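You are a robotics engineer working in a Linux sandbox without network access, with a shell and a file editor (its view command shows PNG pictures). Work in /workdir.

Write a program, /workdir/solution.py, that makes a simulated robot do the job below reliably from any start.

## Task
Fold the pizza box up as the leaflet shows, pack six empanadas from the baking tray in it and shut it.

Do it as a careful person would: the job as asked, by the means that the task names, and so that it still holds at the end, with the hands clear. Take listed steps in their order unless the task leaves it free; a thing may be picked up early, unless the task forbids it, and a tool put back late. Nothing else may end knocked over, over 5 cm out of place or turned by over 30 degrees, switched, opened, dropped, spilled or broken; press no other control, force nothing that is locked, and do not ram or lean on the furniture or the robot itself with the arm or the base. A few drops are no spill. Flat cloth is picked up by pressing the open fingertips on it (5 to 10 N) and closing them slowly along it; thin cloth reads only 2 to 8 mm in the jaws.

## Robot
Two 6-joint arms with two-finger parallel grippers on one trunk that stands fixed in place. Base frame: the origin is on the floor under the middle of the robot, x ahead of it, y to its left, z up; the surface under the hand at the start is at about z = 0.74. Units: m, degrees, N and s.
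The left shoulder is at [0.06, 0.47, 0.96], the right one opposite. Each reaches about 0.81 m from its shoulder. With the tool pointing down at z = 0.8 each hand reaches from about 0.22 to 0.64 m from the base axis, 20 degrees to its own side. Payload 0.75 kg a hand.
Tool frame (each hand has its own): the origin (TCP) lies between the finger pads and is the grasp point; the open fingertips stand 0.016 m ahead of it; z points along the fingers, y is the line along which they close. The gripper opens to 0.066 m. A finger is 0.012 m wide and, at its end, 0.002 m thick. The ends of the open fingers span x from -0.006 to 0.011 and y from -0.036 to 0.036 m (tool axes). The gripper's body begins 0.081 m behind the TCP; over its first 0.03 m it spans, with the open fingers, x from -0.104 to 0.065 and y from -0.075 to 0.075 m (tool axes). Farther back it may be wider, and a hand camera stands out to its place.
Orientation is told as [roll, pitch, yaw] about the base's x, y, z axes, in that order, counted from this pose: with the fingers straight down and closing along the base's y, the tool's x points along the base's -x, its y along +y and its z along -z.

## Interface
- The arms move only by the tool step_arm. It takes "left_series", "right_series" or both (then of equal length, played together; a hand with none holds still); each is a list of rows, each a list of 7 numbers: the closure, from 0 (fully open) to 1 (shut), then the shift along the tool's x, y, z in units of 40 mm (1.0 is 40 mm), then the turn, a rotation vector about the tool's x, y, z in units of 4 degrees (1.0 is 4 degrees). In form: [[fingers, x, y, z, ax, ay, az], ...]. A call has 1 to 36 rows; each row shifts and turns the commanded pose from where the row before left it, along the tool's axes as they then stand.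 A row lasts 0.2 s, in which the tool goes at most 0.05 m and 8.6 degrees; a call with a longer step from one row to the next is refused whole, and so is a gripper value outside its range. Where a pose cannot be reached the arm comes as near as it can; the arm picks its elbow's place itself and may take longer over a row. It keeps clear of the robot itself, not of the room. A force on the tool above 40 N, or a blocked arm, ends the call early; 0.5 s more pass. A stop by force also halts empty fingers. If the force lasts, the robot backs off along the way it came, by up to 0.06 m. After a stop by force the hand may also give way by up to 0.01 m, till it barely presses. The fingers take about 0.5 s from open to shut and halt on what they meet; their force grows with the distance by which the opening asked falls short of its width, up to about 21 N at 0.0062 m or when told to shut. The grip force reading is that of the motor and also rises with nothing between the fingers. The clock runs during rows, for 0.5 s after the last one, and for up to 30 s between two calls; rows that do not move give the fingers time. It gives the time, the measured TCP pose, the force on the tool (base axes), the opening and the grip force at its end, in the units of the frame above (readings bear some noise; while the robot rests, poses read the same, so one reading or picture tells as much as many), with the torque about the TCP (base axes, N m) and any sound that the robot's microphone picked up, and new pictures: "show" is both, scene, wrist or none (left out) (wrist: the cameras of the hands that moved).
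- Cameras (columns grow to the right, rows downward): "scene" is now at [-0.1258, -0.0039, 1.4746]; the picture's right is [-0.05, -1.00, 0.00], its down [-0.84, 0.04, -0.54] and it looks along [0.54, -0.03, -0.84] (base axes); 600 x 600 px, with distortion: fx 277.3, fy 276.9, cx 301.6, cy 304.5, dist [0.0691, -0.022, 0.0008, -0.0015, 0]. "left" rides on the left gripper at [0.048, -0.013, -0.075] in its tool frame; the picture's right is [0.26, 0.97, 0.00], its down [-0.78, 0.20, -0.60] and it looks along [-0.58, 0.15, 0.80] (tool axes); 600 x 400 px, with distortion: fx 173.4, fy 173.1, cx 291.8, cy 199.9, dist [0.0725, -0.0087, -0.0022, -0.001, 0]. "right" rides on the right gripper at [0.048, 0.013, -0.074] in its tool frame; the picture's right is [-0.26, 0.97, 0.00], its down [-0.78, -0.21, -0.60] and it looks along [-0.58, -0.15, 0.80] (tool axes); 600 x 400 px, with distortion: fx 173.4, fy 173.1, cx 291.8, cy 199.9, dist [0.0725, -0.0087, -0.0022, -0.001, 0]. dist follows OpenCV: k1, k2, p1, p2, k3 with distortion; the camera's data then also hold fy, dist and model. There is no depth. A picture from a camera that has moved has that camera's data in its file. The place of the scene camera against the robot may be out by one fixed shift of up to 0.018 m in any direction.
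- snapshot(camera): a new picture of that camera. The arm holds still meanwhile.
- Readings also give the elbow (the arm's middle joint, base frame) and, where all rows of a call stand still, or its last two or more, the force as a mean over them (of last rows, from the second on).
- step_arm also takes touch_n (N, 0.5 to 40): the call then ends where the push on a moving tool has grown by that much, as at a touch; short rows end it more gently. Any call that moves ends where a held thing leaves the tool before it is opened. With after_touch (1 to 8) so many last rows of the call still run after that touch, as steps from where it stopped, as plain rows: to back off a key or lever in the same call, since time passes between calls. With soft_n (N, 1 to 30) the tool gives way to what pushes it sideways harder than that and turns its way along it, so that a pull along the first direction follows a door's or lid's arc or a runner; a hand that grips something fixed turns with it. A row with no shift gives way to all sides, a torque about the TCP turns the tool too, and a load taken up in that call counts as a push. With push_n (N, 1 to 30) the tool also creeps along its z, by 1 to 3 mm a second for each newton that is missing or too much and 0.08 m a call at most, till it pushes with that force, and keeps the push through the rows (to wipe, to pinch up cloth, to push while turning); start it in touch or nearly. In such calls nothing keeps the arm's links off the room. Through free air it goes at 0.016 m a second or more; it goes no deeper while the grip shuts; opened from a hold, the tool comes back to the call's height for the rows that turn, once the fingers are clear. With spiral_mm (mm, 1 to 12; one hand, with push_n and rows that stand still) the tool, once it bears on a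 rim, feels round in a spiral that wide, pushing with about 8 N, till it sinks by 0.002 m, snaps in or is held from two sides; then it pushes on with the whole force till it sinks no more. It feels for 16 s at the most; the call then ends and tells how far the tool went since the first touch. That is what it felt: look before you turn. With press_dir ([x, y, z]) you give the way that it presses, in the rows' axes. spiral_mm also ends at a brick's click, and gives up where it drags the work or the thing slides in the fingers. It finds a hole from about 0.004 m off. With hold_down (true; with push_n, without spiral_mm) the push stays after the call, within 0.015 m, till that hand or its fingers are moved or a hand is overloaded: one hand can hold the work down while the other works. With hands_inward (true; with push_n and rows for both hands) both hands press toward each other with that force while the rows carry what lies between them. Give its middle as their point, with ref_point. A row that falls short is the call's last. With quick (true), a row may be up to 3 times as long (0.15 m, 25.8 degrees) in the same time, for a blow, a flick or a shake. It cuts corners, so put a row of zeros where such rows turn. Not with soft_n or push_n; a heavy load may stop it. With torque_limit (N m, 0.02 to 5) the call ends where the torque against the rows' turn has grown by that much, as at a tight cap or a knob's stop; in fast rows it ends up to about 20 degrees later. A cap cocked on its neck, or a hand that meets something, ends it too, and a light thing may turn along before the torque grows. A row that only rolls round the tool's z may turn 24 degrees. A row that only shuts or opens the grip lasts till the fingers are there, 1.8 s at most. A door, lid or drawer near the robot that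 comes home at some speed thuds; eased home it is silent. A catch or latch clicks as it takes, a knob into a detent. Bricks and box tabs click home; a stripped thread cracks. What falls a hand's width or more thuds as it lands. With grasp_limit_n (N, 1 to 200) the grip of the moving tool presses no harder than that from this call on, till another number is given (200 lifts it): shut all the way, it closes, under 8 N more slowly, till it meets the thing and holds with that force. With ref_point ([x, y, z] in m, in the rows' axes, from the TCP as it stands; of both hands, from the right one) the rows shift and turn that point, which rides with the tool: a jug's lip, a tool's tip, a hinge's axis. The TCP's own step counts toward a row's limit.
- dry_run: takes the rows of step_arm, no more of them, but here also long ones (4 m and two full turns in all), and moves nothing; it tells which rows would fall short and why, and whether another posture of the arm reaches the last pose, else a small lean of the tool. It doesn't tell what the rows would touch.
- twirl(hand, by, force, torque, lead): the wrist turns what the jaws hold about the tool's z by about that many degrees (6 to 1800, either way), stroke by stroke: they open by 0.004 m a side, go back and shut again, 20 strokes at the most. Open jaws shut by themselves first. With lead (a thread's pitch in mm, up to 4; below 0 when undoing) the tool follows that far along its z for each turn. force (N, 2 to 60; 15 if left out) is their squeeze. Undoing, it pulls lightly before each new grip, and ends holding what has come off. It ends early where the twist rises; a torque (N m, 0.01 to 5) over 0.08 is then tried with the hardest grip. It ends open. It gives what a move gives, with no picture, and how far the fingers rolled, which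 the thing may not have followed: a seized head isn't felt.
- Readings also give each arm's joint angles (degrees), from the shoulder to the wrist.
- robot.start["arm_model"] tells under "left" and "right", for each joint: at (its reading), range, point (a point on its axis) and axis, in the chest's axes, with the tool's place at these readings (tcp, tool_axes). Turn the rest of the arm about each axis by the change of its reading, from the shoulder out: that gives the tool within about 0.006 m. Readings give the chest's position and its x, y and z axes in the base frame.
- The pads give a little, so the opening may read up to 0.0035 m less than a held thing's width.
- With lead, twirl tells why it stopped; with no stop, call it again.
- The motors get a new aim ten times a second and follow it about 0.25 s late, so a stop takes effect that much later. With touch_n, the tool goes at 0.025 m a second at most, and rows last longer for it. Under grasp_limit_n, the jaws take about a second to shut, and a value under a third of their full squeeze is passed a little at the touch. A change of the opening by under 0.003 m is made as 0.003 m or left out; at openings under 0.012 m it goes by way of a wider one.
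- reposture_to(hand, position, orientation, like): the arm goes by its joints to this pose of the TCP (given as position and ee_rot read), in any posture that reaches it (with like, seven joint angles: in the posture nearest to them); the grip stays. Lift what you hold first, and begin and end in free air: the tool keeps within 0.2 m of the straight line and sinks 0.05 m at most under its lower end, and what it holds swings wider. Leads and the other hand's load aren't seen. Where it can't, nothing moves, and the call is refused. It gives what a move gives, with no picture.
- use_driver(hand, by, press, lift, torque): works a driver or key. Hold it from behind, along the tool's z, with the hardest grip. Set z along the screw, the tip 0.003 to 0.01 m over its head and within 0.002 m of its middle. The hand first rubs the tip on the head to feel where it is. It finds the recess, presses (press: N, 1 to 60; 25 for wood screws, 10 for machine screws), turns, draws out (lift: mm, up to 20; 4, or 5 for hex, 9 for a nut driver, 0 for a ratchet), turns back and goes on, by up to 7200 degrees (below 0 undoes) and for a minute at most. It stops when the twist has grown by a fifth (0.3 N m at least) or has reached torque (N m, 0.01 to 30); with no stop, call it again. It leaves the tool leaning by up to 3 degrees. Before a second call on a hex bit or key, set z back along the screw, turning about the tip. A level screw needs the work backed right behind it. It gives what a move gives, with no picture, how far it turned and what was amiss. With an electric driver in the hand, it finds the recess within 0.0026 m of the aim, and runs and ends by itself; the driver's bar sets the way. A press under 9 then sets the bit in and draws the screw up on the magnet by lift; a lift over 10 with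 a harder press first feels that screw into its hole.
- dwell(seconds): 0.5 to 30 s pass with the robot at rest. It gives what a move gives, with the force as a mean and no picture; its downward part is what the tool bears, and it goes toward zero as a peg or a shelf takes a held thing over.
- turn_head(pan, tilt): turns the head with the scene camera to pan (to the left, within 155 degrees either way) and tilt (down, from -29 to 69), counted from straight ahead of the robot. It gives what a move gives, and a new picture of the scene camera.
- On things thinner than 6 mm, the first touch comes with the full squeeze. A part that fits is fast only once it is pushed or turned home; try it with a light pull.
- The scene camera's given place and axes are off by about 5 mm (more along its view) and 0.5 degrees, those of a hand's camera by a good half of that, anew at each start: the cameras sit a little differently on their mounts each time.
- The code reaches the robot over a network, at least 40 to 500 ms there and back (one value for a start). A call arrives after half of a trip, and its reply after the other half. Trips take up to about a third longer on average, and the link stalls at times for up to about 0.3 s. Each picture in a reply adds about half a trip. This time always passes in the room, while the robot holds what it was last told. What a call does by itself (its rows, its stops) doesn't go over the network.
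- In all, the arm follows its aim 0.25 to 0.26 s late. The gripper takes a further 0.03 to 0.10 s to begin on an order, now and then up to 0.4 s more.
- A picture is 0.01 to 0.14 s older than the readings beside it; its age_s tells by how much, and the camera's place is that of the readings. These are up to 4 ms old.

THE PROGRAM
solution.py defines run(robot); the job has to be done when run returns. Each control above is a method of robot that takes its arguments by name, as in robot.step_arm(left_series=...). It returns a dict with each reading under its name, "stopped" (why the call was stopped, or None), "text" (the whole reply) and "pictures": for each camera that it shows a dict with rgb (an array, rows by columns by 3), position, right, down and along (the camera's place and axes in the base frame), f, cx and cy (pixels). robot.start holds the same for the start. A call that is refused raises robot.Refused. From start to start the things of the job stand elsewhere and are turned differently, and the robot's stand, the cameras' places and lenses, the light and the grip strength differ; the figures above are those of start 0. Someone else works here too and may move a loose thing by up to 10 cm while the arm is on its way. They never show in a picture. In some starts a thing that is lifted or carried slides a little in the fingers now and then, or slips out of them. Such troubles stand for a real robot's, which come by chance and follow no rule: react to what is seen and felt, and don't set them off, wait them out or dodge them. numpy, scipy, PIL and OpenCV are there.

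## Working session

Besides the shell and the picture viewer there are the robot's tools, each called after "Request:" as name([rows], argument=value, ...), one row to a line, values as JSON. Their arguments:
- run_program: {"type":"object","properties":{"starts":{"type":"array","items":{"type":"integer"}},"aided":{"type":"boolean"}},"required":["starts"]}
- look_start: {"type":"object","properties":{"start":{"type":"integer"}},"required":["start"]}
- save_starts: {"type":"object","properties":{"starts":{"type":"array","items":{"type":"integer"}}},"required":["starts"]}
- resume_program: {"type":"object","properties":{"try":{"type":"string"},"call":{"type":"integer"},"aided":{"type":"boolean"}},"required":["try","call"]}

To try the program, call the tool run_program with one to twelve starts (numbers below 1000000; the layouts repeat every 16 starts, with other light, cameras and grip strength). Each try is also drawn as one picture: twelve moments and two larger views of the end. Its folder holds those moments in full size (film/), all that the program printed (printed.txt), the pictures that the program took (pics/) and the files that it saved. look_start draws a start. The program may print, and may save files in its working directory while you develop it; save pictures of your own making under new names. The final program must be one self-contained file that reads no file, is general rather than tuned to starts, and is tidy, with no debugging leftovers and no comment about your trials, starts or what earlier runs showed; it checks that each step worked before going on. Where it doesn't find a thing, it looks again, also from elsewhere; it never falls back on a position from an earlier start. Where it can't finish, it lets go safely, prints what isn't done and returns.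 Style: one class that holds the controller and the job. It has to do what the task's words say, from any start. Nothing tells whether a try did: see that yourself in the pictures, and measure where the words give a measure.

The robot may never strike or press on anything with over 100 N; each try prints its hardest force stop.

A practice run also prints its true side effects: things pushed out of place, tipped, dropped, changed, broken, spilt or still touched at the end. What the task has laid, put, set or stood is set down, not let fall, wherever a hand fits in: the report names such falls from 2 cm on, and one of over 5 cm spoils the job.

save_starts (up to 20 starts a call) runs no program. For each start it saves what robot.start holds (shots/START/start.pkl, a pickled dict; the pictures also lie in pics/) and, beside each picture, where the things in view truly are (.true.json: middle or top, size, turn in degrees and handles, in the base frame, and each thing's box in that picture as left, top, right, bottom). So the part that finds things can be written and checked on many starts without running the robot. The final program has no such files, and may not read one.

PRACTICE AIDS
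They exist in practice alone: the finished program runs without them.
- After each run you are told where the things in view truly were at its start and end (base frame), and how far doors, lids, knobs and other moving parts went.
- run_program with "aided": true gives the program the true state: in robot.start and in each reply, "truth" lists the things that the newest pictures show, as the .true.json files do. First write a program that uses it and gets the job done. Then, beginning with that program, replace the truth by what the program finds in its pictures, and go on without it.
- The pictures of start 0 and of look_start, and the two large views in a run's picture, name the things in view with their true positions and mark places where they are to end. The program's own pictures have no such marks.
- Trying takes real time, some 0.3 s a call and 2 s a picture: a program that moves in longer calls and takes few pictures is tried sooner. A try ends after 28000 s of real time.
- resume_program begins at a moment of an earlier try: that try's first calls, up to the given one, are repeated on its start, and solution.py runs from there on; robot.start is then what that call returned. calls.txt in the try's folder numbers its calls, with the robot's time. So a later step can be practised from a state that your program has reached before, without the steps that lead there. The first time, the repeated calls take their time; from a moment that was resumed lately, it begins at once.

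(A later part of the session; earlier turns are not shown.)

```bash
cd /workdir && cat src/h_pack.py src/i_job.py src/z_run.py dev/dbg.py mk.sh
```

```text
    # ---- the empanadas
    def stock(self, h):
        """The empanadas that the head sees outside the box, and how many of them cover a part of its floor."""
        self.look()
        (c, B), mask = self.box(), crust(self.view('scene'), self.x)
        outside = [e for e in pastries(mask)
                   if np.linalg.norm((e[0] - shoulder(h))[:2]) < 0.72 and max(abs((e[0] - c) @ B)) > 0.105]
        dough = (np.argwhere(mask) * CELL + AREA[:, 0] - c[:2]) @ B[:2, :2]
        return outside, lambda middle, half: (abs(dough - middle) < half).all(1).sum() * CELL ** 2 / 0.00207

    def take(self, h, place, along, lean):
        """Grips an empanada softly across its width; gives the tool point that stands for its foot, or None."""
        t = np.array([0, 0, 0.012])

        def pose(z):
            u = along if along @ (place - shoulder(h)) > 0 else -along
            poses = [at(place + Z * (self.x[3] + 0.0095 + 0.007 * np.sin(np.radians(a))),
                        rot(np.cross(u, Z), a) @ tool(-Z, np.cross(Z, u)), t) for a in (lean, lean - 10, lean + 12, lean + 24)]
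            p, R = next((p for p in poses if all(reachable(h, (p[0] + Z * k, p[1])) for k in (0, 0.12))), poses[0])
            return p + Z * z, R
        for _ in range(3):
            self.over(h, pose(0.07), 0.87, WIDE)
            near = [e for e in pastries(crust(self.view(h), self.x)) if np.linalg.norm(e[0] - place) < 0.04]
            if not near:
                return None
            old, (place, along) = place, min(near, key=lambda e: np.linalg.norm(e[0] - place))
            if np.linalg.norm(place - old) < 0.015:
                break
        self.spotted(place, along)
        self.go(h, pose(0.035), jaws=0.058)
        self.settle(h, tries=2)
        self.go(h, pose(0), step=0.012)
        self.settle(h, tries=1)
        self.grip(h, 0, grasp_limit_n=4)
        self.show('got', h)
        foot = (place + Z * (self.x[3] + 0.004) - self.pose(h)[0]) @ self.pose(h)[1]
        self.taken = h, pose(0)
        self.rise(h, 0.83)
        return foot if self.width(h) > 0.015 else None

    def put(self, h, foot, x, y, lean):
        """Sets the held empanada down in the box, lengthwise; tells whether it was still in the fingers."""
        def pose(z):
            u = self.box()[1] @ -Y
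            return at(self.spot(x, y, z + CARD), rot(np.cross(u, Z), lean) @ tool(-Z, np.cross(Z, u)), foot)
        self.hover(h, lambda: pose(0.07), z=0.83, jaws=None)
        if self.width(h) < 0.015:
            return False
        self.go(h, pose(0.02))
        self.settle(h, tries=1)
        self.go(h, pose(0), step=0.008)
        self.settle(h, tries=1)
        self.show('set', h)
        self.grip(h, min(WIDE, self.width(h) + 0.013))
        self.taken = None
        self.rise(h, 0.84)
        return True

    # ---- the job
    def side_walls(self):
        self.crease(('side', -1), 0, 86, (0.412, -0.175))
        self.crease(('side', 1), 0, 86, (0.4, -0.175))

    def front_edge(self):
        self.crease('top', -0.02, 9, (0.37, -0.18))
        self.bring(0.378, -0.113)

    def front_ears(self):
        self.front_edge()
        for s in (1, -1):
            stood = self.x[ANGLE['side', s]]
            self.clamp('right', s)
            self.sweep('left', ('front ear', s), 88)
            self.release('right')
            self.x[ANGLE['side', s]] = stood

    def steady_front(self, guesses=()):
        self.park('left')
        self.bring(0.375, -0.115)
        self.hold('right', -0.02, -0.03, 30)
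        self.hover('left', lambda: at(self.front(-0.085, 0.095), self.hinge('front', 0)[4](-25)), guesses)

    def raise_front(self):
        for attempt in range(4):
            if attempt:
                self.park('left')
                self.x[[ANGLE['top'], ANGLE['inner']]] = 0
                self.front_edge()
            self.steady_front()
            self.scoop('left')
            self.look('left', guesses=self.expect('front', 39, 0, 54))
            if self.angle('front') > 20:
                return
        raise GiveUp('the front does not come up')

    def lock_front(self):
        names, clicks = ('front', 'top', 'inner'), self.clicks
        states = [dict(zip(names, s)) for s in [(90, 80, 100), (54, 55, 60), (54, 55, 44), (54, 55, 28), (54, 35, 10),
                                                (54, 20, 35), (54, 10, 5), (42, 55, 44), (42, 35, 10)]]
        for attempt in range(4):
            if attempt:
                self.steady_front(states)
            self.stand('left')
            doubled = self.roll('left', 'right')
            self.park('right')
            self.x[[ANGLE[k] for k in names]] = np.radians(list(states[0 if doubled else 2].values()))
            self.look('left', guesses=states if doubled else states[1:])
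            for x in (0, 0.055, -0.055):
                if self.angle('front') > 80 and self.clicks < clicks + 2:
                    self.seat('left', x)
                    self.look('left', guesses=states)
            if self.angle('front') > 80:
                for name in names + (('side', 1), ('side', -1), ('front ear', 1), ('front ear', -1)):
                    self.x[ANGLE[name]] = np.radians(90)
                return
        raise GiveUp('the front wall does not lock')

    def back_ears(self):
        self.hold('left', 0, 0.05, 30)
        for s in (1, -1):
            self.sweep('right', ('back ear', s), 90)
        self.park('left')

    def lid_flaps(self):
        self.crease(('wing', -1), -0.27, 88, (0.395, -0.05))
        self.crease(('wing', 1), -0.25, 88, (0.385, -0.04))
        self.crease('flap', 0, 58, (0.365, -0.04))

    def back_wall(self):
        if self.angle('back') < 12:
            self.bring(0.355, -0.015)
        for _ in range(3):
            self.rise('right', 0.88)
            self.go('right', nearest('right', (self.aim['right'][0] - Y * 0.1, self.aim['right'][1])))
            self.hold('left', 0, 0.04, 25)
            self.hoist('right')
            self.rise('left')
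            self.look('right', guesses=self.expect('back', 20, 0, 36))
            if self.angle('back') > 12:
                self.park('right')
                return
        raise GiveUp('the lid does not come up')

    def pack(self):
        h, missed = 'left', []
        for attempt in range(20):
            self.park(h)
            outside, cover = self.stock(h)
            inside = cover((0, 0), 0.1)
            self.note('stock %d/%.1f' % (len(outside), inside))
            if inside > (4.5 if not self.slots else 5.3 if not outside else 5.9):
                return
            if not outside or not self.slots:
                self.robot.turn_head(pan=(20, -15, 0)[attempt % 3], tilt=55)
                continue
            slot = min(self.slots, key=lambda s: max(cover(s[:2], (0.016, 0.028)), 0.15))
            place, along = min(outside, key=lambda e: np.linalg.norm(e[0] - shoulder(h))
                               + sum(np.linalg.norm(e[0] - p) < 0.02 for p in missed))
            foot = self.take(h, place, along, slot[2])
            if foot is None:
                missed.append(place)
            elif self.put(h, foot, *slot):
                self.slots.remove(slot)
        raise GiveUp('not all six are in the box')

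    def shut(self):
        self.swing('right', 'left')
        self.tuck('left', 'right')
        self.park('left')
        self.park('right')
        self.x[[ANGLE[k] for k in ('back', 'lid', 'flap')]] = np.radians(90)
        self.look(guesses=self.expect('lid', 90, 50, 95))

    def steps(self):
        return [('find the blank', self.survey), ('fold the side walls up', self.side_walls),
                ('fold the front ears in', self.front_ears), ('fold the front wall up', self.raise_front),
                ('lock the inner wall', self.lock_front), ('fold the back ears in', self.back_ears),
                ('fold the wings and the flap up', self.lid_flaps), ('fold the back wall up', self.back_wall),
                ('pack the empanadas', self.pack), ('shut the lid', self.shut)]

    def let_go(self):
        """Sets down what is held and takes both hands clear."""
        for h in SIDE:
            try:
                if self.taken and self.taken[0] == h and self.width(h) > 0.015 > self.jaws[h]:
                    self.over(h, self.taken[1], 0.87)
                self.go(h, self.aim[h], rows=2)
                self.grip(h, min(WIDE, self.width(h) + 0.014), grasp_limit_n=200)
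                self.park(h)
            except (GiveUp, self.robot.Refused):
                self.reposture(h, np.array([0.33, -0.53 * SIDE[h], 1.0]), DOWN)
        self.taken = None

    def work(self):
        steps, setbacks = self.steps(), 0
        while steps:
            try:
                steps[0][1]()
                steps.pop(0)
            except (GiveUp, self.robot.Refused) as trouble:
                self.let_go()
                setbacks += 1
                if setbacks > 3:
                    print(f'Stopped: {trouble}. Not done: ' + ', '.join(what for what, _ in steps) + '.')
                    return
        print('The box is folded, packed and shut.')


def run(robot):
    Job(robot).work()


import pickle, json
TRUTH={'front':'front wall','top':'wall top','inner':'inner wall','back':'back wall','lid':'lid','flap':'lid flap'}
for _s,_n in ((1,'left '),(-1,'right ')):
    for _a,_b in (('side','side'),('front ear','front ear'),('back ear','back ear'),('wing','lid wing')): TRUTH[_a,_s]=_n+_b
SHORT={k:(k if isinstance(k,str) else ''.join(w[0] for w in k[0].split())+'+-'[k[1]<0]) for k in TRUTH}
_match=match; LAST={}
def match(*a,**k):
    r=_match(*a,**k); LAST['share']=r[2]; LAST['n']=LAST.get('n',0)+1; return r
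class Dev(Job):
    def __init__(s,robot,state=None):
        Job.__init__(s,robot); s.seen={}; s.looks=[]; s.count={}; s.buf=[]; s.gauge=np.zeros(2); s.states={}; s.logf=open('log.txt','w'); s.calls=0
        if state:
            for k,v in state.items(): setattr(s,k,np.array(v) if isinstance(v,list) else v)
            for h in SIDE: s.resync(h)
            for h in SIDE: s.reposture(h,s.pose(h)[0]+Z*0.003,s.pose(h)[1])
    def log(s,*a): print(*a,file=s.logf,flush=True)
    def note(s,t): s.buf.append(t)
    def mark(s,name):
        s.states[name]=dict(time=s.now['time'],x=s.x.tolist(),gauge=s.gauge.tolist(),**{k:np.array(getattr(s,k)).tolist() for k in ('food',) if hasattr(s,k)}); json.dump(s.states,open('states.json','w')); s.log('== %s t=%.1f'%(name,s.now['time']))
    def play(s,plans,**k):
        ok=Job.play(s,plans,**k)
        ex=[l for l in s.now['text'].split('\n') if not l.startswith(('time','left_','right_','chest','head','stops so far','left joints','right joints'))]
        if ex: s.note('>>%s'%[e[:300] if 'reach' in e else 'slip' if 'left the tool' in e else 'FORCE' if 'passed its' in e else e[:70] for e in ex])
        return ok
    def view(s,name):
        v=Job.view(s,name); s.count[name]=s.count.get(name,0)+1
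        for x in s.now.get('truth',[]): s.seen[x['name']]=dict(x,t=s.now['time'])
        s.vs=getattr(s,'vs',[])[-3:]+[dict(name=name,pose=s.read(name) if name in SIDE else None,pic={k:(cv2.imencode('.png',a)[1] if k=='rgb' else a) for k,a in s.now['pictures'][name].items()},truth=s.now.get('truth'))]
        return v
    def ang(s,n): return s.seen.get('pizza box '+TRUTH[n],{'now':0})['now']
    def survey(s):
        Job.survey(s)
        if 'pizza box' in s.seen: s.gauge=s.x[:2]-s.seen['pizza box']['centre'][:2]
        s.log('survey',(s.gauge*1000).round(1),*[np.degrees(s.x[OFFSET[h]]).round(1) for h in SIDE],*[(s.x[MOUNT[h]][:3]*1000).round(1) for h in MOUNT],round(s.x[3]*1000,1))
    def look(s,*hands,guesses=()):
        x0=s.x.copy(); LAST['n']=0; ok=Job.look(s,*hands,guesses=guesses); moved={n for g in guesses for n in g}; b=s.seen.get('pizza box')
        with open('looks.pkl','ab') as f: pickle.dump(dict(time=s.now['time'],x0=x0,x=s.x.copy(),guesses=guesses,views=s.vs[-1-len(hands):],seen=dict(s.seen),gauge=s.gauge),f)
        s.looks.append(0)
        if s.buf: s.log('   ',' '.join(s.buf)); s.buf=[]
        an=' '.join('%s=%.0f'%(SHORT[n],s.angle(n))+('[%.0f]'%s.ang(n) if b else '') for n in ANGLE if n in (moved or {}) or b and abs(s.angle(n)-s.ang(n))>4)
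        s.log('L%d t%.0f %s%.2f%s (%.0f %.0f %.1f)'%(len(s.looks)-1,s.now['time'],''.join(h[0] for h in hands),LAST['share'],'*'*(LAST['n']-1),*s.x[:2]*1000,np.degrees(s.x[2])),'e(%.0f %.0f %.0f)'%(*(s.x[:2]-s.gauge-b['centre'][:2])*1000,(np.degrees(s.x[2])-b['yaw'])%360-180) if b else '',an)
        return ok
    def trail(s,h,a,w,P,n,side):
        T=s.point(h,tip(side,s.width(h))); s.note('%d:%.0f/%.0f/%.0f,%.0f'%(a,(s.width(h)-w)*1000,s.now[h+'_grip_force'],s.force(h)[2],np.linalg.norm(s.force(h))))
    def probe(s,h,*names):
        if not PROBE: return
        r=s.robot.snapshot(camera=h); T={x['name']:x for x in r.get('truth',[])}; b=T.get('pizza box')
        s.note('[%s %s]'%(' '.join('%.0f'%T['pizza box '+TRUTH[n]]['now'] if 'pizza box '+TRUTH[n] in T else '?' for n in names),b and '%.0f,%.0f'%tuple((b['centre'][:2]+s.gauge-s.x[:2])*1000)))
    def spotted(s,p,u):
        E=[t for t in s.now.get('truth',[]) if t['name']=='empanada']
        if E:
            e=min(E,key=lambda e:np.linalg.norm(e['centre'][:2]-p[:2])); d=(p[:2]-e['centre'][:2])*1000
            s.note('emp(%.0f %.0f) d(%.0f %.0f %.0f)'%(*p[:2]*1000,*d,(np.degrees(np.arctan2(u[1],u[0]))-e['yaw']+90)%180-90))
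    def show(s,tag,h,side=0):
        t=tip(side,s.width(h)); f=lambda v:'(%s)'%' '.join('%.0f'%x for x in v); c,B=s.box()
        s.log('   ',tag,h[0],'tip',f((s.point(h,t)-c)@B*1000),'err',f((s.point(h,t)-s.aim[h][0]-s.aim[h][1]@t)*1000),'F',f(s.force(h)),'w%.1f/%.0f g%.0f'%(s.width(h)*1000,s.jaws[h]*1000,s.now[h+'_grip_force']),*s.buf); s.buf=[]
    def steps_from(s,a,b=99):
        try:
            for i,(what,step) in list(enumerate(s.steps()))[a:b+1]:
                for k in range(2):
                    try: step(); break
                    except (GiveUp,s.robot.Refused) as e:
                        import traceback
                        s.log('GIVEUP',what,e,*[f.name for f in traceback.extract_tb(e.__traceback__)][1:]); s.let_go()
                else: return
                s.log('   ',*s.buf); s.buf=[]; s.mark(str(i))
        except Exception as e:
            import traceback; s.log('ERROR',traceback.format_exc()[-900:])
        finally: s.log('   ',*s.buf)
STATE=None; PROBE=True
#!/bin/bash
# usage: mk.sh [test file [run mark]]
cd /workdir; cat src/[a-y]_*.py > solution.py
if [ -z "$1" ]; then sed -i -E '/^ *self\.(show|note|trail|probe|spotted)\(/d' solution.py; cat src/z_run.py >> solution.py; else cat dev/dbg.py >> solution.py
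if [ -n "$2" ]; then python3 - "$2" "$3" <<'P'
import json,sys,re,glob,pickle
d=glob.glob('/workdir/runs/%s'%sys.argv[1])[0]; m=sys.argv[2]
if m[0]=='L':
    f=open(d+'/looks.pkl','rb')
    for _ in range(int(m[1:])+1): L=pickle.load(f)
    st=dict(x=L['x'].tolist(),gauge=L['gauge'].tolist()); t=L.get('time',0)
else: st=json.load(open(d+'/states.json'))[m]; t=st.pop('time')
open('/workdir/solution.py','a').write('STATE=%r\n'%st)
print(d,t,[l[:60] for l in open(d+'/calls.txt') if l.split()[1:2]==['%.1f'%t]])
P
fi; cat $1 >> solution.py; fi
python3 -c "import ast;ast.parse(open('/workdir/solution.py').read())"
```

```bash
cd /workdir && cat src/b_see.py
```

```text
# ---- the blank: each panel's parent and outline (mm, anticlockwise, its first edge the crease)
def blank():
    panels = {'base': (None, [(-106.5, -112), (106.5, -112), (106.5, 111.3), (-106.5, 111.3)]),
              'front': ('base', [(-107.5, 111.3), (107.5, 111.3), (107.5, 160), (-107.5, 160)]),
              'top': ('front', [(-106, 160), (106, 160), (106, 167), (-106, 167)]),
              'inner': ('top', [(-103, 167), (103, 167), (102, 214.8), (-102, 214.8)]),
              'back': ('base', [(106.5, -112), (-106.5, -112), (-106.5, -162.5), (106.5, -162.5)]),
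              'lid': ('back', [(101, -162.5), (-101, -162.5), (-101, -372), (101, -372)]),
              'flap': ('lid', [(97, -372), (-97, -372), (-86, -414), (86, -414)])}
    paired = {'side': ('base', [(106.5, 108), (106.5, -109), (156, -109), (156, 108)]),
              'front ear': ('side', [(109.3, 108), (154, 108), (154, 147), (143.2, 168), (109.3, 168)]),
              'back ear': ('side', [(154, -109), (109.8, -109), (109.8, -164.8), (143, -164.8), (154, -146)]),
              'wing': ('lid', [(101, -169), (101, -367), (143, -351), (143, -213), (135, -194), (122, -177.5),
                               (112, -171)])}
    for name, (parent, outline) in paired.items():
        for s in (1, -1):
            order = outline if s > 0 else outline[1::-1] + outline[:1:-1]
            panels[name, s] = ((parent, s) if parent in paired else parent), [(s * x, y) for x, y in order]
    return {k: (parent, np.c_[np.array(o) / 1000, np.zeros(len(o))]) for k, (parent, o) in panels.items()}


PANELS = blank()
NAMES = list(PANELS)
PARENT = np.array([NAMES.index(p) if p else 0 for p, _ in PANELS.values()])
CREASE = np.array([o[0] for _, o in PANELS.values()])
AXIS = np.array([unit(o[1] - o[0]) for _, o in PANELS.values()])
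CROSS = np.cross(np.eye(3)[None], AXIS[:, None])


def outlines():
    """Points along the panels' edges, and each panel's edges as lines with the inside below zero."""
    points, lines = [], np.zeros((len(NAMES), 7, 3))
    for i, (_, outline) in enumerate(PANELS.values()):
        for j, (a, b) in enumerate(zip(outline, np.roll(outline, -1, 0))):
            along, length = unit(b - a), np.linalg.norm(b - a)
            out = np.cross(along, Z)
            lines[i, j] = out[0], out[1], -out @ a
            shared = any(PARENT[k] == i and AXIS[k] @ along < -0.999 and abs((CREASE[k] - a) @ out) < 0.001
                         for k in range(1, len(NAMES)))
            if not shared and length > 0.01:
                points += [np.r_[i, j == 0, a + along * d, along, out] for d in np.arange(0.004, length - 0.003, 0.006)]
    points = np.array(points)
    points[(points[:, 3] > 0.2147) & (abs(abs(points[:, 2]) - 0.059) < 0.017), 3] += 0.0031
    return points[:, 0].astype(int), points[:, 1] > 0, points[:, 2:5], points[:, 5:8], points[:, 8:], lines


OWNER, FOLD, SPOT, ALONG, OUT, LINES = outlines()

# The estimate: the box (x, y, yaw, height), its creases, the joints' offsets, and for each camera
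# its lasting error and that of one picture.
ANGLE = {name: 3 + i for i, name in enumerate(NAMES) if i}
OFFSET = {'left': slice(18, 24), 'right': slice(24, 30)}
MOUNT = {'left': slice(30, 36), 'right': slice(36, 42), 'scene': slice(42, 48)}
JITTER = {'left': slice(48, 54), 'right': slice(54, 60), 'scene': slice(60, 66)}
# Views of the flat blank: the hand's place on it, its lean outward and aside, and its yaw.
VIEWS = {'right': [(-0.02, -0.14, 0.24, -20, 10, -20), (-0.1, -0.22, 0.24, -10, -20, 80), (0.02, -0.32, 0.1, 0, 40, 80),
                   (-0.04, -0.18, 0.1, 20, 40, 70), (0.06, -0.16, 0.1, -20, -40, 70), (-0.1, 0.02, 0.1, -20, -10, -20),
                   (0.04, -0.02, 0.1, 40, -40, -30), (-0.08, -0.14, 0.18, 40, -20, -90), (0.1, -0.2, 0.18, 30, 40, -90),
                   (-0.04, -0.32, 0.14, -20, 40, -30)],
         'left': [(0.02, 0.2, 0.24, 10, -20, -70), (-0.02, 0, 0.24, 40, -20, 80), (-0.1, 0.02, 0.14, 20, 40, 80),
                  (0, 0.12, 0.08, 20, -40, 90), (-0.08, 0.22, 0.08, -10, -30, 50), (-0.08, 0.22, 0.14, 40, -30, 30),
                  (-0.1, 0.12, 0.14, 10, 40, -20), (0.04, 0.18, 0.1, 10, -30, -90), (-0.04, 0.2, 0.1, -20, -30, -50),
                  (0.04, 0.24, 0.08, 40, -40, -40)]}
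AREA, CELL = np.array([[0.05, 0.85], [-0.75, 0.65]]), 0.002


def placed(x):
    """Each panel's turn and shift from the flat blank to the base frame."""
    a = x[3:18, None, None]
    turns = np.eye(3) + np.sin(a) * CROSS + (1 - np.cos(a)) * CROSS @ CROSS
    R, t = [spin(2, x[2])], [np.array([x[0], x[1], TABLE + CARD / 2 + x[3]])]
    for H, c, k in zip(turns[1:], CREASE[1:], PARENT[1:]):
        t.append(t[k] + R[k] @ (c - H @ c))
        R.append(R[k] @ H)
    return np.array(R), np.array(t)


def prepare(name, picture, pose=None):
    """A picture with its camera's data (against the tool, if on a hand) and the layers in which edges are sought."""
    rgb = picture['rgb'].astype(np.float32)
    p, R = np.array(picture['position']), np.array([picture[k] for k in ('right', 'down', 'along')]).T
    if pose:
        p, R = pose[1].T @ (p - pose[0]), pose[1].T @ R
    grey = cv2.GaussianBlur(rgb.mean(2), (0, 0), 0.7)
    r, g, b = np.log(cv2.GaussianBlur(rgb, (0, 0), 1.0) + 4).transpose(2, 0, 1)
    hidden = cv2.dilate((r - b < np.interp(grey, [30, 60, 90, 150, 170], [0.9, 0.45, 0.22, 0.1, -1])).astype(np.uint8), np.ones((3, 3)))
    hidden = cv2.morphologyEx(hidden, cv2.MORPH_OPEN, np.ones((7, 7)))
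    return dict(picture, name=name, p=p, R=R, q=ik(name, *pose) if pose else None, warm=r - b,
                layers=np.dstack([np.log(grey + 8), g - (r + b) / 2, 1 - hidden]).astype(np.float32))


def camera(view, x):
    error = x[MOUNT[view['name']]] + x[JITTER[view['name']]]
    p, R = view['p'] + error[:3], cv2.Rodrigues(error[3:])[0] @ view['R']
    if view['q'] is None:
        return p, R
    P, T = fk(view['name'], view['q'] + x[OFFSET[view['name']]])
    return P + T @ p, T @ R


def project(view, x, points):
    p, R = camera(view, x)
    c = (points - p) @ R
    u, v = c[:, :2].T / np.maximum(c[:, 2], 1e-3)
    k1, k2, p1, p2 = view['dist'][:4]
    r = np.minimum(u * u + v * v, 5)
    g = 1 + k1 * r + k2 * r * r
    return np.c_[view['f'] * (u * g + 2 * p1 * u * v + p2 * (r + 2 * u * u)) + view['cx'],
                 view['fy'] * (v * g + p1 * (r + 2 * v * v) + 2 * p2 * u * v) + view['cy']]


def trace(view, x, reach=4):
    """The edges that a view should show, and how much like an edge the picture is across each (half pixels)."""
    R, t = placed(x)
    eye, own = camera(view, x)[0], R[OWNER]
    sight = eye - np.einsum('nij,nj->ni', own, SPOT) - t[OWNER]
    local = np.einsum('nji,nj->ni', own, sight)
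    face, other = local[:, 2], np.einsum('ni,ni->n', R[PARENT[OWNER], :, 2], sight)
    bent = x[3 + OWNER]
    inside = (face > 0) & (other > 0)
    across = np.where(inside, np.tan(np.minimum(bent, 2) / 2), -np.sin(bent / 2)) * FOLD
    up = np.where(FOLD, np.where(inside, 1, -np.cos(bent / 2)), -np.sign(face * (local * OUT).sum(1)))
    spots = SPOT + CARD / 2 * (up[:, None] * Z - across[:, None] * OUT)
    points = np.einsum('nij,nj->ni', own, spots) + t[OWNER]
    start, way = np.einsum('kji,kj->ki', R, eye - t), np.einsum('kji,nj->nki', R, points - eye)
    depth = -start[:, 2] / np.where(way[..., 2] == 0, 1e-9, way[..., 2])
    hit = start + way * depth[..., None] + Z
    hit = (np.einsum('nki,kei->nke', hit, LINES) <= 0).all(2) & (depth > 0) & (OWNER[:, None] != np.arange(len(R)))
    alone = ~(hit & (depth > 1)).any(1) & ~(FOLD & (face * other > 0))
    spots[:, 2] = np.where(FOLD | alone | (own[:, 2, 2] > 0.99), spots[:, 2], np.sign(face) * CARD / 2)
    points = np.einsum('nij,nj->ni', own, spots) + t[OWNER]
    uv = project(view, x, points)
    along = project(view, x, points + np.einsum('nij,nj->ni', own, ALONG) * 1e-4) - uv
    length = np.linalg.norm(along, axis=1, keepdims=True) + 1e-12
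    along /= length
    normal = along[:, ::-1] * [1, -1] * -np.sign(face)[:, None]
    keep = (~(hit & (depth < 1)).any(1) & (~FOLD | (bent > 0.5)) & (length[:, 0] > 0.008)
            & (abs(uv * 2 / view['rgb'].shape[1::-1] - 1) < 1 + reach / 300).all(1))
    if keep.sum() == 0:
        return None
    uv, along, normal, alone = uv[keep], along[keep], normal[keep], alone[keep, None]
    grid = uv[:, None] + normal[:, None] * np.arange(-reach - 2, reach + 2.1, 0.5)[:, None]
    grey, hue, clear = (sum(cv2.remap(view['layers'], (grid + k * along[:, None]).astype(np.float32), None,
                                      cv2.INTER_LINEAR) for k in (-1.5, 0, 1.5)) / 3).transpose(2, 0, 1)
    step, tint = abs(grey[:, 2:-6] - grey[:, 6:-2]), hue[:, :-8] - hue[:, 8:]
    clear = np.minimum(clear[:, :-8], clear[:, 8:]) > 0.99
    strength = np.where(alone, np.maximum(0.6 * step / 0.15 + 0.6 * tint / 0.06, 0), step / 0.15)
    faint = (FOLD & inside)[keep]
    strength[faint] = np.hypot(strength[faint], 0.4)
    return dict(view=view, owner=OWNER[keep], spots=spots[keep], uv=uv, normal=normal, clear=clear,
                strength=strength * clear, weight=np.minimum(length[keep, 0] * 15, 1) * np.where(faint, 0.6, 1))


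def shifted(edges, x):
    """How far (pixels) the traced edges lie across themselves under another estimate."""
    R, t = placed(x)
    points = np.einsum('nij,nj->ni', R[edges['owner']], edges['spots']) + t[edges['owner']]
    return ((project(edges['view'], x, points) - edges['uv']) * edges['normal']).sum(1)


def linear(views, x, root, reach):
    """Edge strengths of all views, with the edges' shift for each of the directions in root."""
    traced = [e for e in (trace(v, x, reach) for v in views) if e]
    J = np.array([np.concatenate([shifted(e, x + d * 1e-4) for e in traced]) / 1e-4 for d in root.T]).T
    return J, *(np.concatenate([e[k] for e in traced]) for k in ('strength', 'clear', 'weight'))


def likeness(strength, clear, blur):
    table = np.where(clear, np.tanh(strength), 0.3).astype(np.float32)
    return cv2.GaussianBlur(cv2.dilate(table, np.ones((1, 2 * int(blur) + 1))), (0, 1), 2 * blur)


def search(views, x, root, z, reach, wide):
    """The best guess near x + root z, by rounds of random draws."""
    J, strength, clear, weight = linear(views, x + root @ z, root, reach)
    _, size, ways = np.linalg.svd(J, full_matrices=False)
    ways = ways[size > 0.4 * np.sqrt(len(J))]
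    if not len(ways):
        return z
    A, rng = (J @ ways.T).astype(np.float32), np.random.default_rng(0)
    mean, cov, rows = np.zeros(len(ways)), np.eye(len(ways)) * wide ** 2, np.arange(len(J))
    for blur in np.geomspace(max(reach / 8, 1), 0.6, 6):
        table = likeness(strength, clear, blur)
        draws = rng.multivariate_normal(mean, cov, 1200)
        draws[0] = mean
        k = np.clip((draws.astype(np.float32) @ A.T + reach) * 2 + 0.5, 0, 4 * reach).astype(int)
        score = table[rows, k] @ weight - 1.0 * ((z + draws @ ways) ** 2).sum(1)
        best = draws[np.argsort(-score)[:30]]
        mean, cov = best[:5].mean(0), np.atleast_2d(np.cov(best.T)) + 0.05 * cov
    return z + mean @ ways


def refine(views, x, root, z):
    """Least squares onto the nearest edges; gives the step, its covariance and the share of edges found."""
    for reach, scale in ((4, 1.5), (3, 0.8), (2, 0.5)):
        J, strength, clear, weight = linear(views, x + root @ z, root, reach)
        k = np.arange(-reach, reach + 0.1, 0.5)
        j = np.argmax((strength * np.exp(-0.5 * (k / reach) ** 2))[:, 1:-1], 1) + 1
        a, b, c = (strength[np.arange(len(j)), j + d] for d in (-1, 0, 1))
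        gap = k[j] + 0.25 * np.clip((a - c) / np.minimum(a - 2 * b + c, -1e-6), -2, 2)
        found = (b > 0.45) & (b >= np.maximum(a, c)) & (np.minimum(a, c) > 0)
        step = np.zeros(len(z))
        for _ in range(4):
            w = weight * found * np.tanh(b) / (scale ** 2 + (gap - J @ step) ** 2) / 4
            info = J.T @ (J * w[:, None]) + np.eye(len(z))
            step = np.linalg.solve(info, J.T @ (w * gap) - z)
        z = z + step
    seen = weight * clear[:, 2 * reach]
    return z, np.linalg.inv(info), seen @ (found & (abs(gap - J @ step) < 1.2)) / (seen.sum() + 10)


def agreement(views, x):
    traced = [e for e in (trace(v, x, 1) for v in views) if e]
    return sum((e['weight'] * e['clear'][:, 2]) @ (np.tanh(e['strength'].max(1)) - 0.5) for e in traced)


def match(views, x, cov, guesses=()):
    """Fits the estimate to the pictures, trying each guess at some creases' angles (degrees by name).

    Gives it with its covariance and the share of the edges that were found."""
    x, cov = x.copy(), cov.copy()
    for view in views:
        cov[JITTER[view['name']], JITTER[view['name']]] = np.diag([0.0007] * 3 + [0.003] * 3) ** 2
    for name in {name for guess in guesses for name in guess}:
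        cov[ANGLE[name], ANGLE[name]] = 0.07 ** 2
    size, ways = np.linalg.eigh(cov)
    root = ways[:, size > 1e-12] * np.sqrt(size[size > 1e-12])
    if not any(trace(view, x) for view in views):
        return x, cov, 0
    z, tried = search(views, x, root, search(views, x, root, np.zeros(root.shape[1]), 36, 1), 12, 0.3), []
    for guess in guesses:
        k, y = [ANGLE[name] for name in guess], x.copy()
        y[k] = np.radians(list(guess.values())) - root[k] @ z
        w = refine(views, y, root, search(views, y, root, z, 12, 0.6))[0]
        tried.append((agreement(views, y + root @ w) - 15 * abs(y[k] + root[k] @ w - x[k]).mean(), y, w))
    if tried:
        _, x, z = max(tried, key=lambda t: t[0])
    z, known, share = refine(views, x, root, z)
    x, cov = x + root @ z, root @ known @ root.T
    x[48:], cov[48:], cov[:, 48:] = 0, 0, 0
    return x, cov, share


def from_above(view, x, image, z, cell):
    """The picture as laid on a level plane; rows run along the base's x, columns along its y."""
    u, v = np.meshgrid(np.arange(*AREA[0], cell), np.arange(*AREA[1], cell), indexing='ij')
    uv = project(view, x, np.c_[u.ravel(), v.ravel(), np.full(u.size, z)])
    return cv2.remap(image, uv.reshape(*u.shape, 2).astype(np.float32), None, cv2.INTER_LINEAR)


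def locate(view, x, yaws, cell=0.005):
    """Where on the table the box's shape, as now folded, best covers what looks like card."""
    grey, hue, clear, warm = from_above(view, x, np.dstack([view['layers'], view['warm']]), TABLE, cell).transpose(2, 0, 1)
    brown = (clear > 0.9) & (warm > 0.2)
    card = np.clip((grey - np.median(grey[brown])) / 0.4, -0.5, 0.5) + np.clip((hue - np.median(hue[brown])) / 0.08, -1, 1)
    card, eye, found = np.where(brown, card, 0).astype(np.float32), camera(view, x)[0], []
    for yaw in yaws:
        shape = np.zeros((201, 201), np.float32)
        for (_, outline), R, t in zip(PANELS.values(), *placed(np.r_[x[:2], yaw, x[3:]])):
            corners = outline @ R.T + t - eye
            corners = (eye + corners * (TABLE - eye[2]) / corners[:, 2:])[:, :2] - x[:2]
            cv2.fillConvexPoly(shape, np.round(corners[:, ::-1] / cell + 100).astype(np.int32), 1)
        score = cv2.filter2D(card, -1, shape - cv2.GaussianBlur(shape, (0, 0), 5), borderType=cv2.BORDER_CONSTANT)
        found.append((score.max(), *(AREA[:, 0] + np.array(np.unravel_index(score.argmax(), score.shape)) * cell), yaw))
    return np.r_[max(found)[1:], x[3:]]


def crust(view, x):
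    """The map of the table, in cells of CELL, of what has the colour of baked dough."""
    layers = np.dstack([view['warm'], view['rgb'][..., 0]]).astype(np.float32)
    warm, red = from_above(view, x, layers, TABLE + 0.015, CELL).transpose(2, 0, 1)
    wood = (warm > 0.2) & (red > 70)
    if wood.any():
        wood = (warm > np.median(warm[wood]) + 0.22) & (red > 0.72 * np.median(red[wood]))
    return cv2.morphologyEx(wood.astype(np.uint8), cv2.MORPH_OPEN, np.ones((4, 4)))


def pastries(mask):
    """The single empanadas on that map: each one's middle and the direction of its length."""
    found = []
    for outline in cv2.findContours(mask, cv2.RETR_EXTERNAL, cv2.CHAIN_APPROX_NONE)[0]:
        points = outline[:, 0, ::-1] * CELL + AREA[:, 0]
        m = cv2.moments(cv2.convexHull(outline))
        way = spin(2, 0.5 * np.arctan2(2 * m['mu11'], m['mu02'] - m['mu20']))[:2, :2]
        low, high = (points @ way).min(0), (points @ way).max(0)
        if (abs(high - low - [0.06, 0.034]) < [0.022, 0.017]).all() and m['m00'] * CELL ** 2 > 0.0006:
            found.append((np.r_[way @ (low + high) / 2, TABLE], np.r_[way[:, 0], 0]))
    return found
```

```bash
cd /workdir && for s in 51 52 54 59; do echo "### $s"; awk '/^== 3/{f=1} /^== 4/{f=0} f' runs/080_start$s/log.txt | cut -c1-330 | head -14; done; grep -c . runs/080_*/log.txt; grep -H '^== ' runs/080_start5[15]/log.txt | cut -c1-50
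```

```text
### 51
== 3 t=572.0
    squeezed l tip (-18 106 9) err (2 -1 4) F (9 -18 -9) w8.6/2 g20 36,61:w-1/F6/z-3 26,57:w1/F7/z-4 20,54:w1/F7/z-4 20,51:w1/F14/z-2 30,49:w-1/F6/z-6 42,47:w-0/F5/z-5 48,41:w-1/F5/z-4 [95 9 90 90 90 91 0,1] 46,31:w-0/F9/z-1 42,23:w-0/F10/z-0 >>['slip'] 36,17:w-0/F-0/z-3 31,11:w-1/F5/z-0 >>['slip'] 29,3:w-1/F5/z-3 [97 57 90 90 9
    down l tip (-18 108 2) err (-0 2 -1) F (5 -10 7) w8.3/2 g20
L29 t639 l0.66 (367 -120 2.9) e(-0 1 -0) front=90[90] top=79[78] inner=99[101] s+=94[90] s-=85[89] be+=-10[-40]
    seat l tip (1 106 50) err (0 0 0) F (6 -8 2) w50.0/50 g0 >>['heard: click, click'] >>['FORCE']
    [90 90 0,-1]
L30 t653 l0.65 (368 -121 3.0) e(0 0 -0) front=89[89] top=82[90] inner=99[90] fe-=85[90] be+=-10[-40]
   
### 52
== 3 t=782.7
    36,61:w-0/F7/z-4 26,57:w1/F6/z-5 >>['slip'] 20,54:w-2/F0/z-6 20,51:w-2/F9/z-3 30,49:w-1/F5/z3 42,47:w-1/F4/z6 48,41:w-2/F4/z7 [75 21 89 88 90 94 -0,0]
L35 t814 r0.53 (386 -124 -1.5) e(0 1 0) top=66[75] inner=14[21] s+=93[89] fe-=87[94] be+=-9[-39]
    clamp r tip (-107 -84 17) err (2 1 -1) F (2 2 8) w2.0/0 g23
    36,61:w1/F-5/z12 [51 14 89 89 ? 89 1,-4] 36,61:w0/F5/z11 26,57:w-2/F7/z8 20,54:w-2/F9/z8 20,51:w-2/F15/z11 30,49:w-2/F12/z15 42,47:w-1/F12/z19 48,41:w-0/F11/z20 [63 17 89 89 ? 90 1,-4]
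L36 t841 r0.64 (386 -126 -2.2) e(-1 1 1) top=68[63] be+=-9[-38]
    clamp r tip (108 -86 16) err (-1 -1 -2) F (7 3 11) w2.0/0 g23
    36,61:w-1/F-5/z11 [50 15 90 ? 90 89 1,-2] 36,61:w-2/F4/z10 26,57:w-1/F7/z9 20,54:w-2/F10/z8 20,51:w-2/F15/z10 30,49:w-2/F12/z15 42,47:w-2/F12/z19 48,41:w-0/F11/z20 [62 18 90 ? 90 96 1,-2]
L37 t867 r0.51 (388 -128 -2.6) e(0 1 -1) top=67[62] fe-=88[96] be+=-9[-38]
    clamp r tip (-107 -85 16) err (1 0 -2) F (-4 -4 10) w2.0/0 g23
    36,61:w-1/F-5/z11 [49 14 ? 90 90 90 -0,-2] 36,61:w-1/F5/z11 26,57:w-1/F7/z8 20,54:w0/F8/z9 20,51:w-0/F15/z11 30,49:w-1/F12/z16 42,47:w-1/F12/z19 48,41:w-2/F13/z19 [64 17 ? 90 90 90 -0,-2]
L38 t893 r0.66 (387 -130 -2.7) e(-1 1 0) top=68[64] be+=-9[-38]
    clamp r tip (108 -86 16) err (-1 -1 -2) F (7 6 7) w2.0/0 g22
    36,61:w-1/F-5/z11 [50 14 89 ? 90 90 1,-2] 36,61:w-2/F5/z10 26,57:w-1/F8/z9 20,54:w-1/F8/z8 20,51:w-2/F14/z11 30,49:w-2/F13/z15 42,47:w-1/F13/z19 48,41:w-2/F11/z19 [63 18 90 ? 96 96 1,-2]
### 54
== 3 t=742.2
    squeezed l tip (-22 104 7) err (-2 -3 3) F (12 -20 -9) w21.9/2 g30 36,61:w-1/F8/z1 26,57:w1/F8/z-0 20,54:w2/F9/z0 20,51:w1/F18/z3 30,49:w-1/F11/z3 42,47:w-0/F8/z3 48,41:w-1/F7/z4 [56 46 85 85 99 99 2,-0] 46,31:w-0/F10/z7 >>['slip'] 42,23:w-1/F-0/z2 >>['slip'] 36,17:w-2/F6/z5 >>['slip'] 31,11:w-2/F4/z-1 >>['slip'] 29,3:w-1/F7
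    >>['FORCE'] >>['slip']
L37 t800 l0.48* (394 -99 -0.1) e(15 0 -3) front=56[88] top=56[41] inner=62[108] s-=84[88] fe-=82[89]
    dragged r tip (-63 -333 4) err (-1 1 0) F (6 4 -2) w59.5/60 g0
L38 t817 r0.66 (370 -102 -0.4) e(-1 0 -0) front=53[88] top=56[41] inner=61[108] fe-=82[89]
L39 t822 r0.64 (372 -100 -0.7) e(0 3 -1) top=53[34] inner=59[73]
    hold r tip (-17 -30 3) err (0 0 -1) F (-6 -6 17) w0.0/0 g24
L40 t832 l0.62 (370 -101 -0.4) e(-1 2 -0) front=50[52] top=52[34] inner=59[73]
    36,61:w-2/F8/z17 26,57:w-1/F8/z14 20,54:w-2/F8/z12 20,51:w-2/F15/z14 30,49:w-2/F10/z17 42,47:w-1/F11/z21 48,41:w-1/F11/z21 [38 84 90 90 ? 88 1,-2]
L41 t856 r0.39* (374 -101 -0.9) e(3 1 -1) front=90[55] top=65[38] inner=13[84] s+=85[90] s-=83[90] fe-=82[88]
    clamp r tip (-108 -87 16) err (0 -2 -2) F (4 2 8) w1.8/0 g33
    36,61:w-1/F-3/z15 [37 81 ? 90 90 88 -2,-1] 36,61:w-1/F4/z13 26,57:w-2/F5/z9 20,54:w1/F7/z10 20,51:w0/F14/z13 30,49:w-1/F12/z17 42,47:w-0/F15/z20 48,41:w-2/F13/z21 [38 85 ? 90 98 97 -2,-1]
L42 t881 r0.48* (371 -104 -0.3) e(-2 -2 -0) front=92[52] top=66[38] inner=14[85] fe+=88[102] fe-=82[100]
### 59
== 3 t=638.1
    squeezed l tip (-19 105 14) err (1 -3 9) F (3 -5 3) w2.2/2 g33 36,61:w-1/F2/z-10 26,57:w-1/F-1/z-17 20,54:w0/F-2/z-20 20,51:w0/F3/z-19 30,49:w-0/F3/z-12 42,47:w-1/F3/z-9 48,41:w-2/F3/z-8 [4 14 84 86 88 87 1,-38] 46,31:w-2/F3/z-7 42,23:w-0/F4/z-7 36,17:w-1/F2/z-9 31,11:w-1/F8/z-3 29,3:w-1/F16/z1 [9 22 84 86 88 87 -1,-33] >>['
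L29 t702 l0.61 (362 -135 2.4) e(-2 2 0) front=52[47] top=10[4] inner=5[14]
    dragged r tip (-23 -284 4) err (-3 2 -1) F (3 -1 3) w60.0/60 g0
L30 t718 r0.72 (364 -138 2.5) e(-1 -0 0) top=9[4] inner=5[14]
    dragged r tip (-22 -225 7) err (-0 -2 1) F (-6 -3 2) w60.0/60 g0
L31 t727 r0.76 (364 -137 2.4) e(-1 0 0) top=9[4] inner=5[14]
    dragged r tip (-22 -226 8) err (1 -2 1) F (-6 -4 2) w60.0/60 g0
L32 t734 r0.75 (364 -138 2.4) e(-1 0 0) top=9[4] inner=5[14]
    dragged r tip (-23 -226 7) err (0 -2 1) F (-5 -4 4) w60.0/60 g0
L33 t741 r0.72 (364 -137 2.4) e(-1 0 0) top=9[4] inner=5[14]
    dragged r tip (-23 -225 7) err (1 -1 1) F (-6 -3 3) w60.0/60 g0
L34 t747 r0.75 (364 -137 2.5) e(-1 0 0) top=10[4] inner=5[14]
    dragged r tip (-22 -224 7) err (1 -1 1) F (-5 -4 3) w60.0/60 g0
runs/080_start51/log.txt:187
runs/080_start52/log.txt:177
runs/080_start53/log.txt:191
runs/080_start54/log.txt:169
runs/080_start55/log.txt:173
runs/080_start56/log.txt:214
runs/080_start57/log.txt:167
runs/080_start59/log.txt:119
runs/080_start61/log.txt:182
runs/080_start51/log.txt:== 0 t=92.3
runs/080_start51/log.txt:== 1 t=402.6
runs/080_start51/log.txt:== 2 t=537.7
runs/080_start51/log.txt:== 3 t=572.0
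runs/080_start51/log.txt:== 4 t=653.0
runs/080_start51/log.txt:== 5 t=705.7
runs/080_start51/log.txt:== 6 t=1306.8
runs/080_start51/log.txt:== 7 t=1362.3
runs/080_start51/log.txt:== 8 t=1551.7
runs/080_start51/log.txt:== 9 t=1620.9
runs/080_start55/log.txt:== 0 t=102.3
runs/080_start55/log.txt:== 1 t=422.0
runs/080_start55/log.txt:== 2 t=580.2
runs/080_start55/log.txt:== 3 t=620.1
runs/080_start55/log.txt:== 4 t=709.6
runs/080_start55/log.txt:== 5 t=770.5
runs/080_start55/log.txt:== 6 t=1350.1
runs/080_start55/log.txt:== 7 t=1415.1
runs/080_start55/log.txt:== 8 t=1642.0
runs/080_start55/log.txt:== 9 t=1721.5
```

```bash
cd /workdir && ls runs/080_start51 runs/080_start51/film; ls start0 start0/pics
```

```text
runs/080_start51:
calls.txt
film
film.png
log.txt
looks.pkl
pics
printed.txt
solution.py
states.json

runs/080_start51/film:
00_0s.png
01_353s.png
02_698s.png
03_919s.png
04_1125s.png
05_1307s.png
06_1368s.png
07_1460s.png
08_1490s.png
09_1520s.png
10_1552s.png
11_1621s.png
start0:
pics

start0/pics:
000_left.json
000_left.png
000_right.json
000_right.png
000_scene.json
000_scene.png
```

View /workdir/runs/080_start51/film.png

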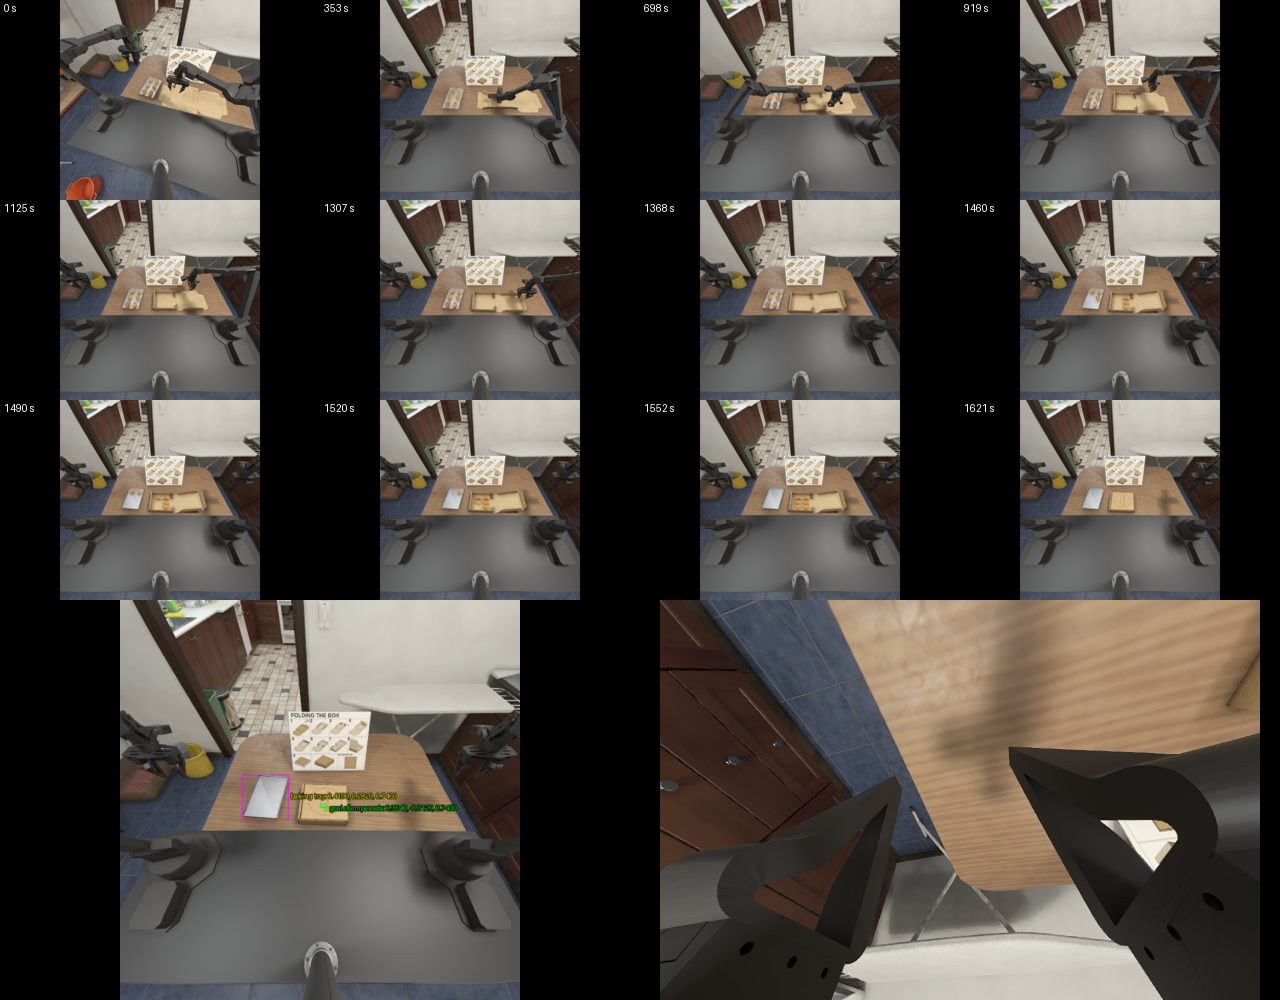

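```bash
cd /workdir && awk '/^== 3/{f=1} /^== 4/{f=0} f' runs/080_start59/log.txt | tail -22 | cut -c1-200; echo; awk '/^== 2/{f=1} /^== 3/{f=0} f' runs/080_start59/log.txt | cut -c1-250; echo; awk '/^== 8/{f=1} f' runs/080_start5[15]/log.txt | cut -c1-420 | grep -A6 '^== 8'
```

```text
L44 t988 r0.53 (369 -108 1.3) e(-1 -1 0) top=20[39] inner=35[73]
    hold r tip (-20 -29 3) err (1 -1 -2) F (2 -1 8) w0.0/0 g23
L45 t999 l0.63 (368 -105 1.2) e(-2 2 0) front=50[52] top=56[30] inner=47[73]
    36,61:w-2/F6/z13 26,57:w-2/F5/z10 20,54:w0/F6/z11 20,51:w0/F15/z14 30,49:w-1/F10/z15 42,47:w-1/F12/z19 48,41:w0/F10/z20 [35 88 90 90 90 90 2,-2]
L46 t1024 r0.42* (371 -113 1.0) e(0 -6 -0) front=92[51] top=67[35] inner=15[88]
    clamp r tip (-108 -85 17) err (0 -0 -1) F (2 1 8) w1.9/0 g33
    36,61:w1/F-4/z15 [34 83 ? 90 93 88 -1,5] 36,61:w-0/F6/z15 26,57:w-1/F6/z9 20,54:w-1/F7/z9 20,51:w-1/F15/z11 30,49:w-1/F12/z15 42,47:w-1/F12/z19 48,41:w-2/F12/z20 [35 88 ? 90 104 103 -1,5]
L47 t1050 r0.58 (368 -107 0.7) e(-1 0 1) front=89[54] top=64[35] inner=13[88] fe+=89[106] fe-=87[106]
    clamp r tip (108 -84 16) err (-1 1 -2) F (1 -1 6) w1.9/0 g33
    36,61:w1/F-4/z16 [34 83 90 ? 88 87 0,-0] 36,61:w0/F4/z14 26,57:w-2/F4/z8 20,54:w-2/F5/z7 20,51:w-2/F15/z10 30,49:w-1/F14/z15 42,47:w-1/F13/z18 48,41:w-2/F12/z19 [35 90 90 ? 102 102 0,-0]
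L48 t1077 r0.50* (371 -115 -0.1) e(2 -7 -0) front=92[46] top=66[35] inner=14[89] fe+=89[109] fe-=87[108]
    clamp r tip (-108 -85 18) err (0 -0 -0) F (-3 -5 7) w1.9/0 g33
    36,61:w-1/F-4/z14 [34 85 85 90 ? 88 -2,5] 36,61:w-2/F4/z14 26,57:w-1/F6/z9 20,54:w-0/F7/z9 20,51:w-0/F14/z12 30,49:w-1/F13/z16 42,47:w-1/F12/z20 48,41:w-2/F11/z20 [35 89 ? 90 106 102 -2,5]
L49 t1103 r0.46* (371 -113 -0.0) e(2 -3 1) front=92[50] top=66[35] inner=14[89] fe+=90[113] fe-=87[109]
    clamp r tip (106 -83 15) err (-2 2 -3) F (5 2 10) w1.9/0 g33
    36,61:w-1/F-4/z15 [34 84 89 ? 88 88 -1,3] 36,61:w-2/F4/z14 26,57:w1/F5/z11 20,54:w-0/F6/z9 20,51:w-0/F14/z12 30,49:w-1/F13/z16 42,47:w-1/F12/z19 48,41:w-2/F12/z20 [35 89 90 ? 99 99 -1,3]
L50 t1128 r0.50* (370 -116 -0.4) e(1 -7 1) front=92[47] top=66[35] inner=14[89] fe+=89[105] fe-=87[104]
    clamp r tip (-108 -86 17) err (0 -1 -1) F (4 5 10) w1.9/0 g33
    36,61:w-1/F-3/z15 [34 85 ? 90 95 88 -2,6]
L51 t1146 l0.73 (368 -108 -0.5) e(-1 2 1) front=48[50] top=54[31] inner=49[73] s+=89[84]
GIVEUP lock the inner wall the front wall does not lock lock_front
   

== 2 t=603.9
L26 t614 r0.69 (368 -109 2.4) e(0 -1 0) top=7[2] inner=7[12] be+=-8[-4]
    hold r tip (-19 -31 3) err (1 1 -0) F (-1 -0 20) w0.0/0 g23
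L27 t624 l0.65 (368 -106 2.4) e(-1 -0 0) top=7[2] inner=6[12] be+=-8[-4]
    under l tip (-17 218 1) err (-0 -0 -0) F (3 -4 -2) w65.8/66 g0 >>['FORCE']
    [74 2,0]
L28 t638 l0.57 (368 -129 2.8) e(-0 -0 1) front=35[34] top=8[4] inner=8[14]
   

== 8 t=1551.7
L83 t1556 l0.65 (360 -11 -2.8) e(1 1 -1) top=98[90] flap=57[61] fe-=85[90]
    swung r tip (5 -27 106) err (5 -0 1) F (-6 -7 4) w0.0/0 g22 [? 32 61 97 94 0,3]
    [90 56 61 97 94 0,2] 68:w-1 [85 71 82 0,2] 72:w-0 [86 75 93 0,-0] 76:w-0 [86 78 98 0,-1] 80:w0 [86 82 95 0,-1] 82:w0 [87 85 92 0,-1] 84:w0 [87 86 90 0,-1] 86:w1 [87 88 90 0,-1] 87:w-0 [87 89 90 0,-1] [88 93 87 0,-1]
L84 t1621 0.70 (359 -14 -2.8) e(-1 -3 -1) top=98[90] back=92[17] lid=89[-2] flap=90[61] s+=94[89] fe-=85[90]
   
== 9 t=1620.9
--
== 8 t=1642.0
L76 t1647 l0.65 (360 -13 0.1) e(-1 0 0) top=97[90]
    swung r tip (6 -27 104) err (6 -0 -0) F (-6 -7 5) w0.0/0 g26 [? 34 64 98 93 1,1]
    [90 58 64 98 93 1,-0] 68:w0 [86 71 78 1,-0] 72:w-0 [85 75 91 1,-0] 76:w-1 [86 79 97 1,-0] 80:w-1 [87 84 96 1,-0] 82:w0 [87 85 90 1,-0] 84:w-1 [87 87 90 1,-0] 86:w0 [87 88 90 1,-0] 87:w1 [87 89 90 1,-0] [88 93 87 1,-0]
L77 t1722 0.69 (360 -17 0.0) e(-1 -3 0) top=96[90] back=92[17] lid=88[2] flap=90[64]
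   
== 9 t=1721.5
```

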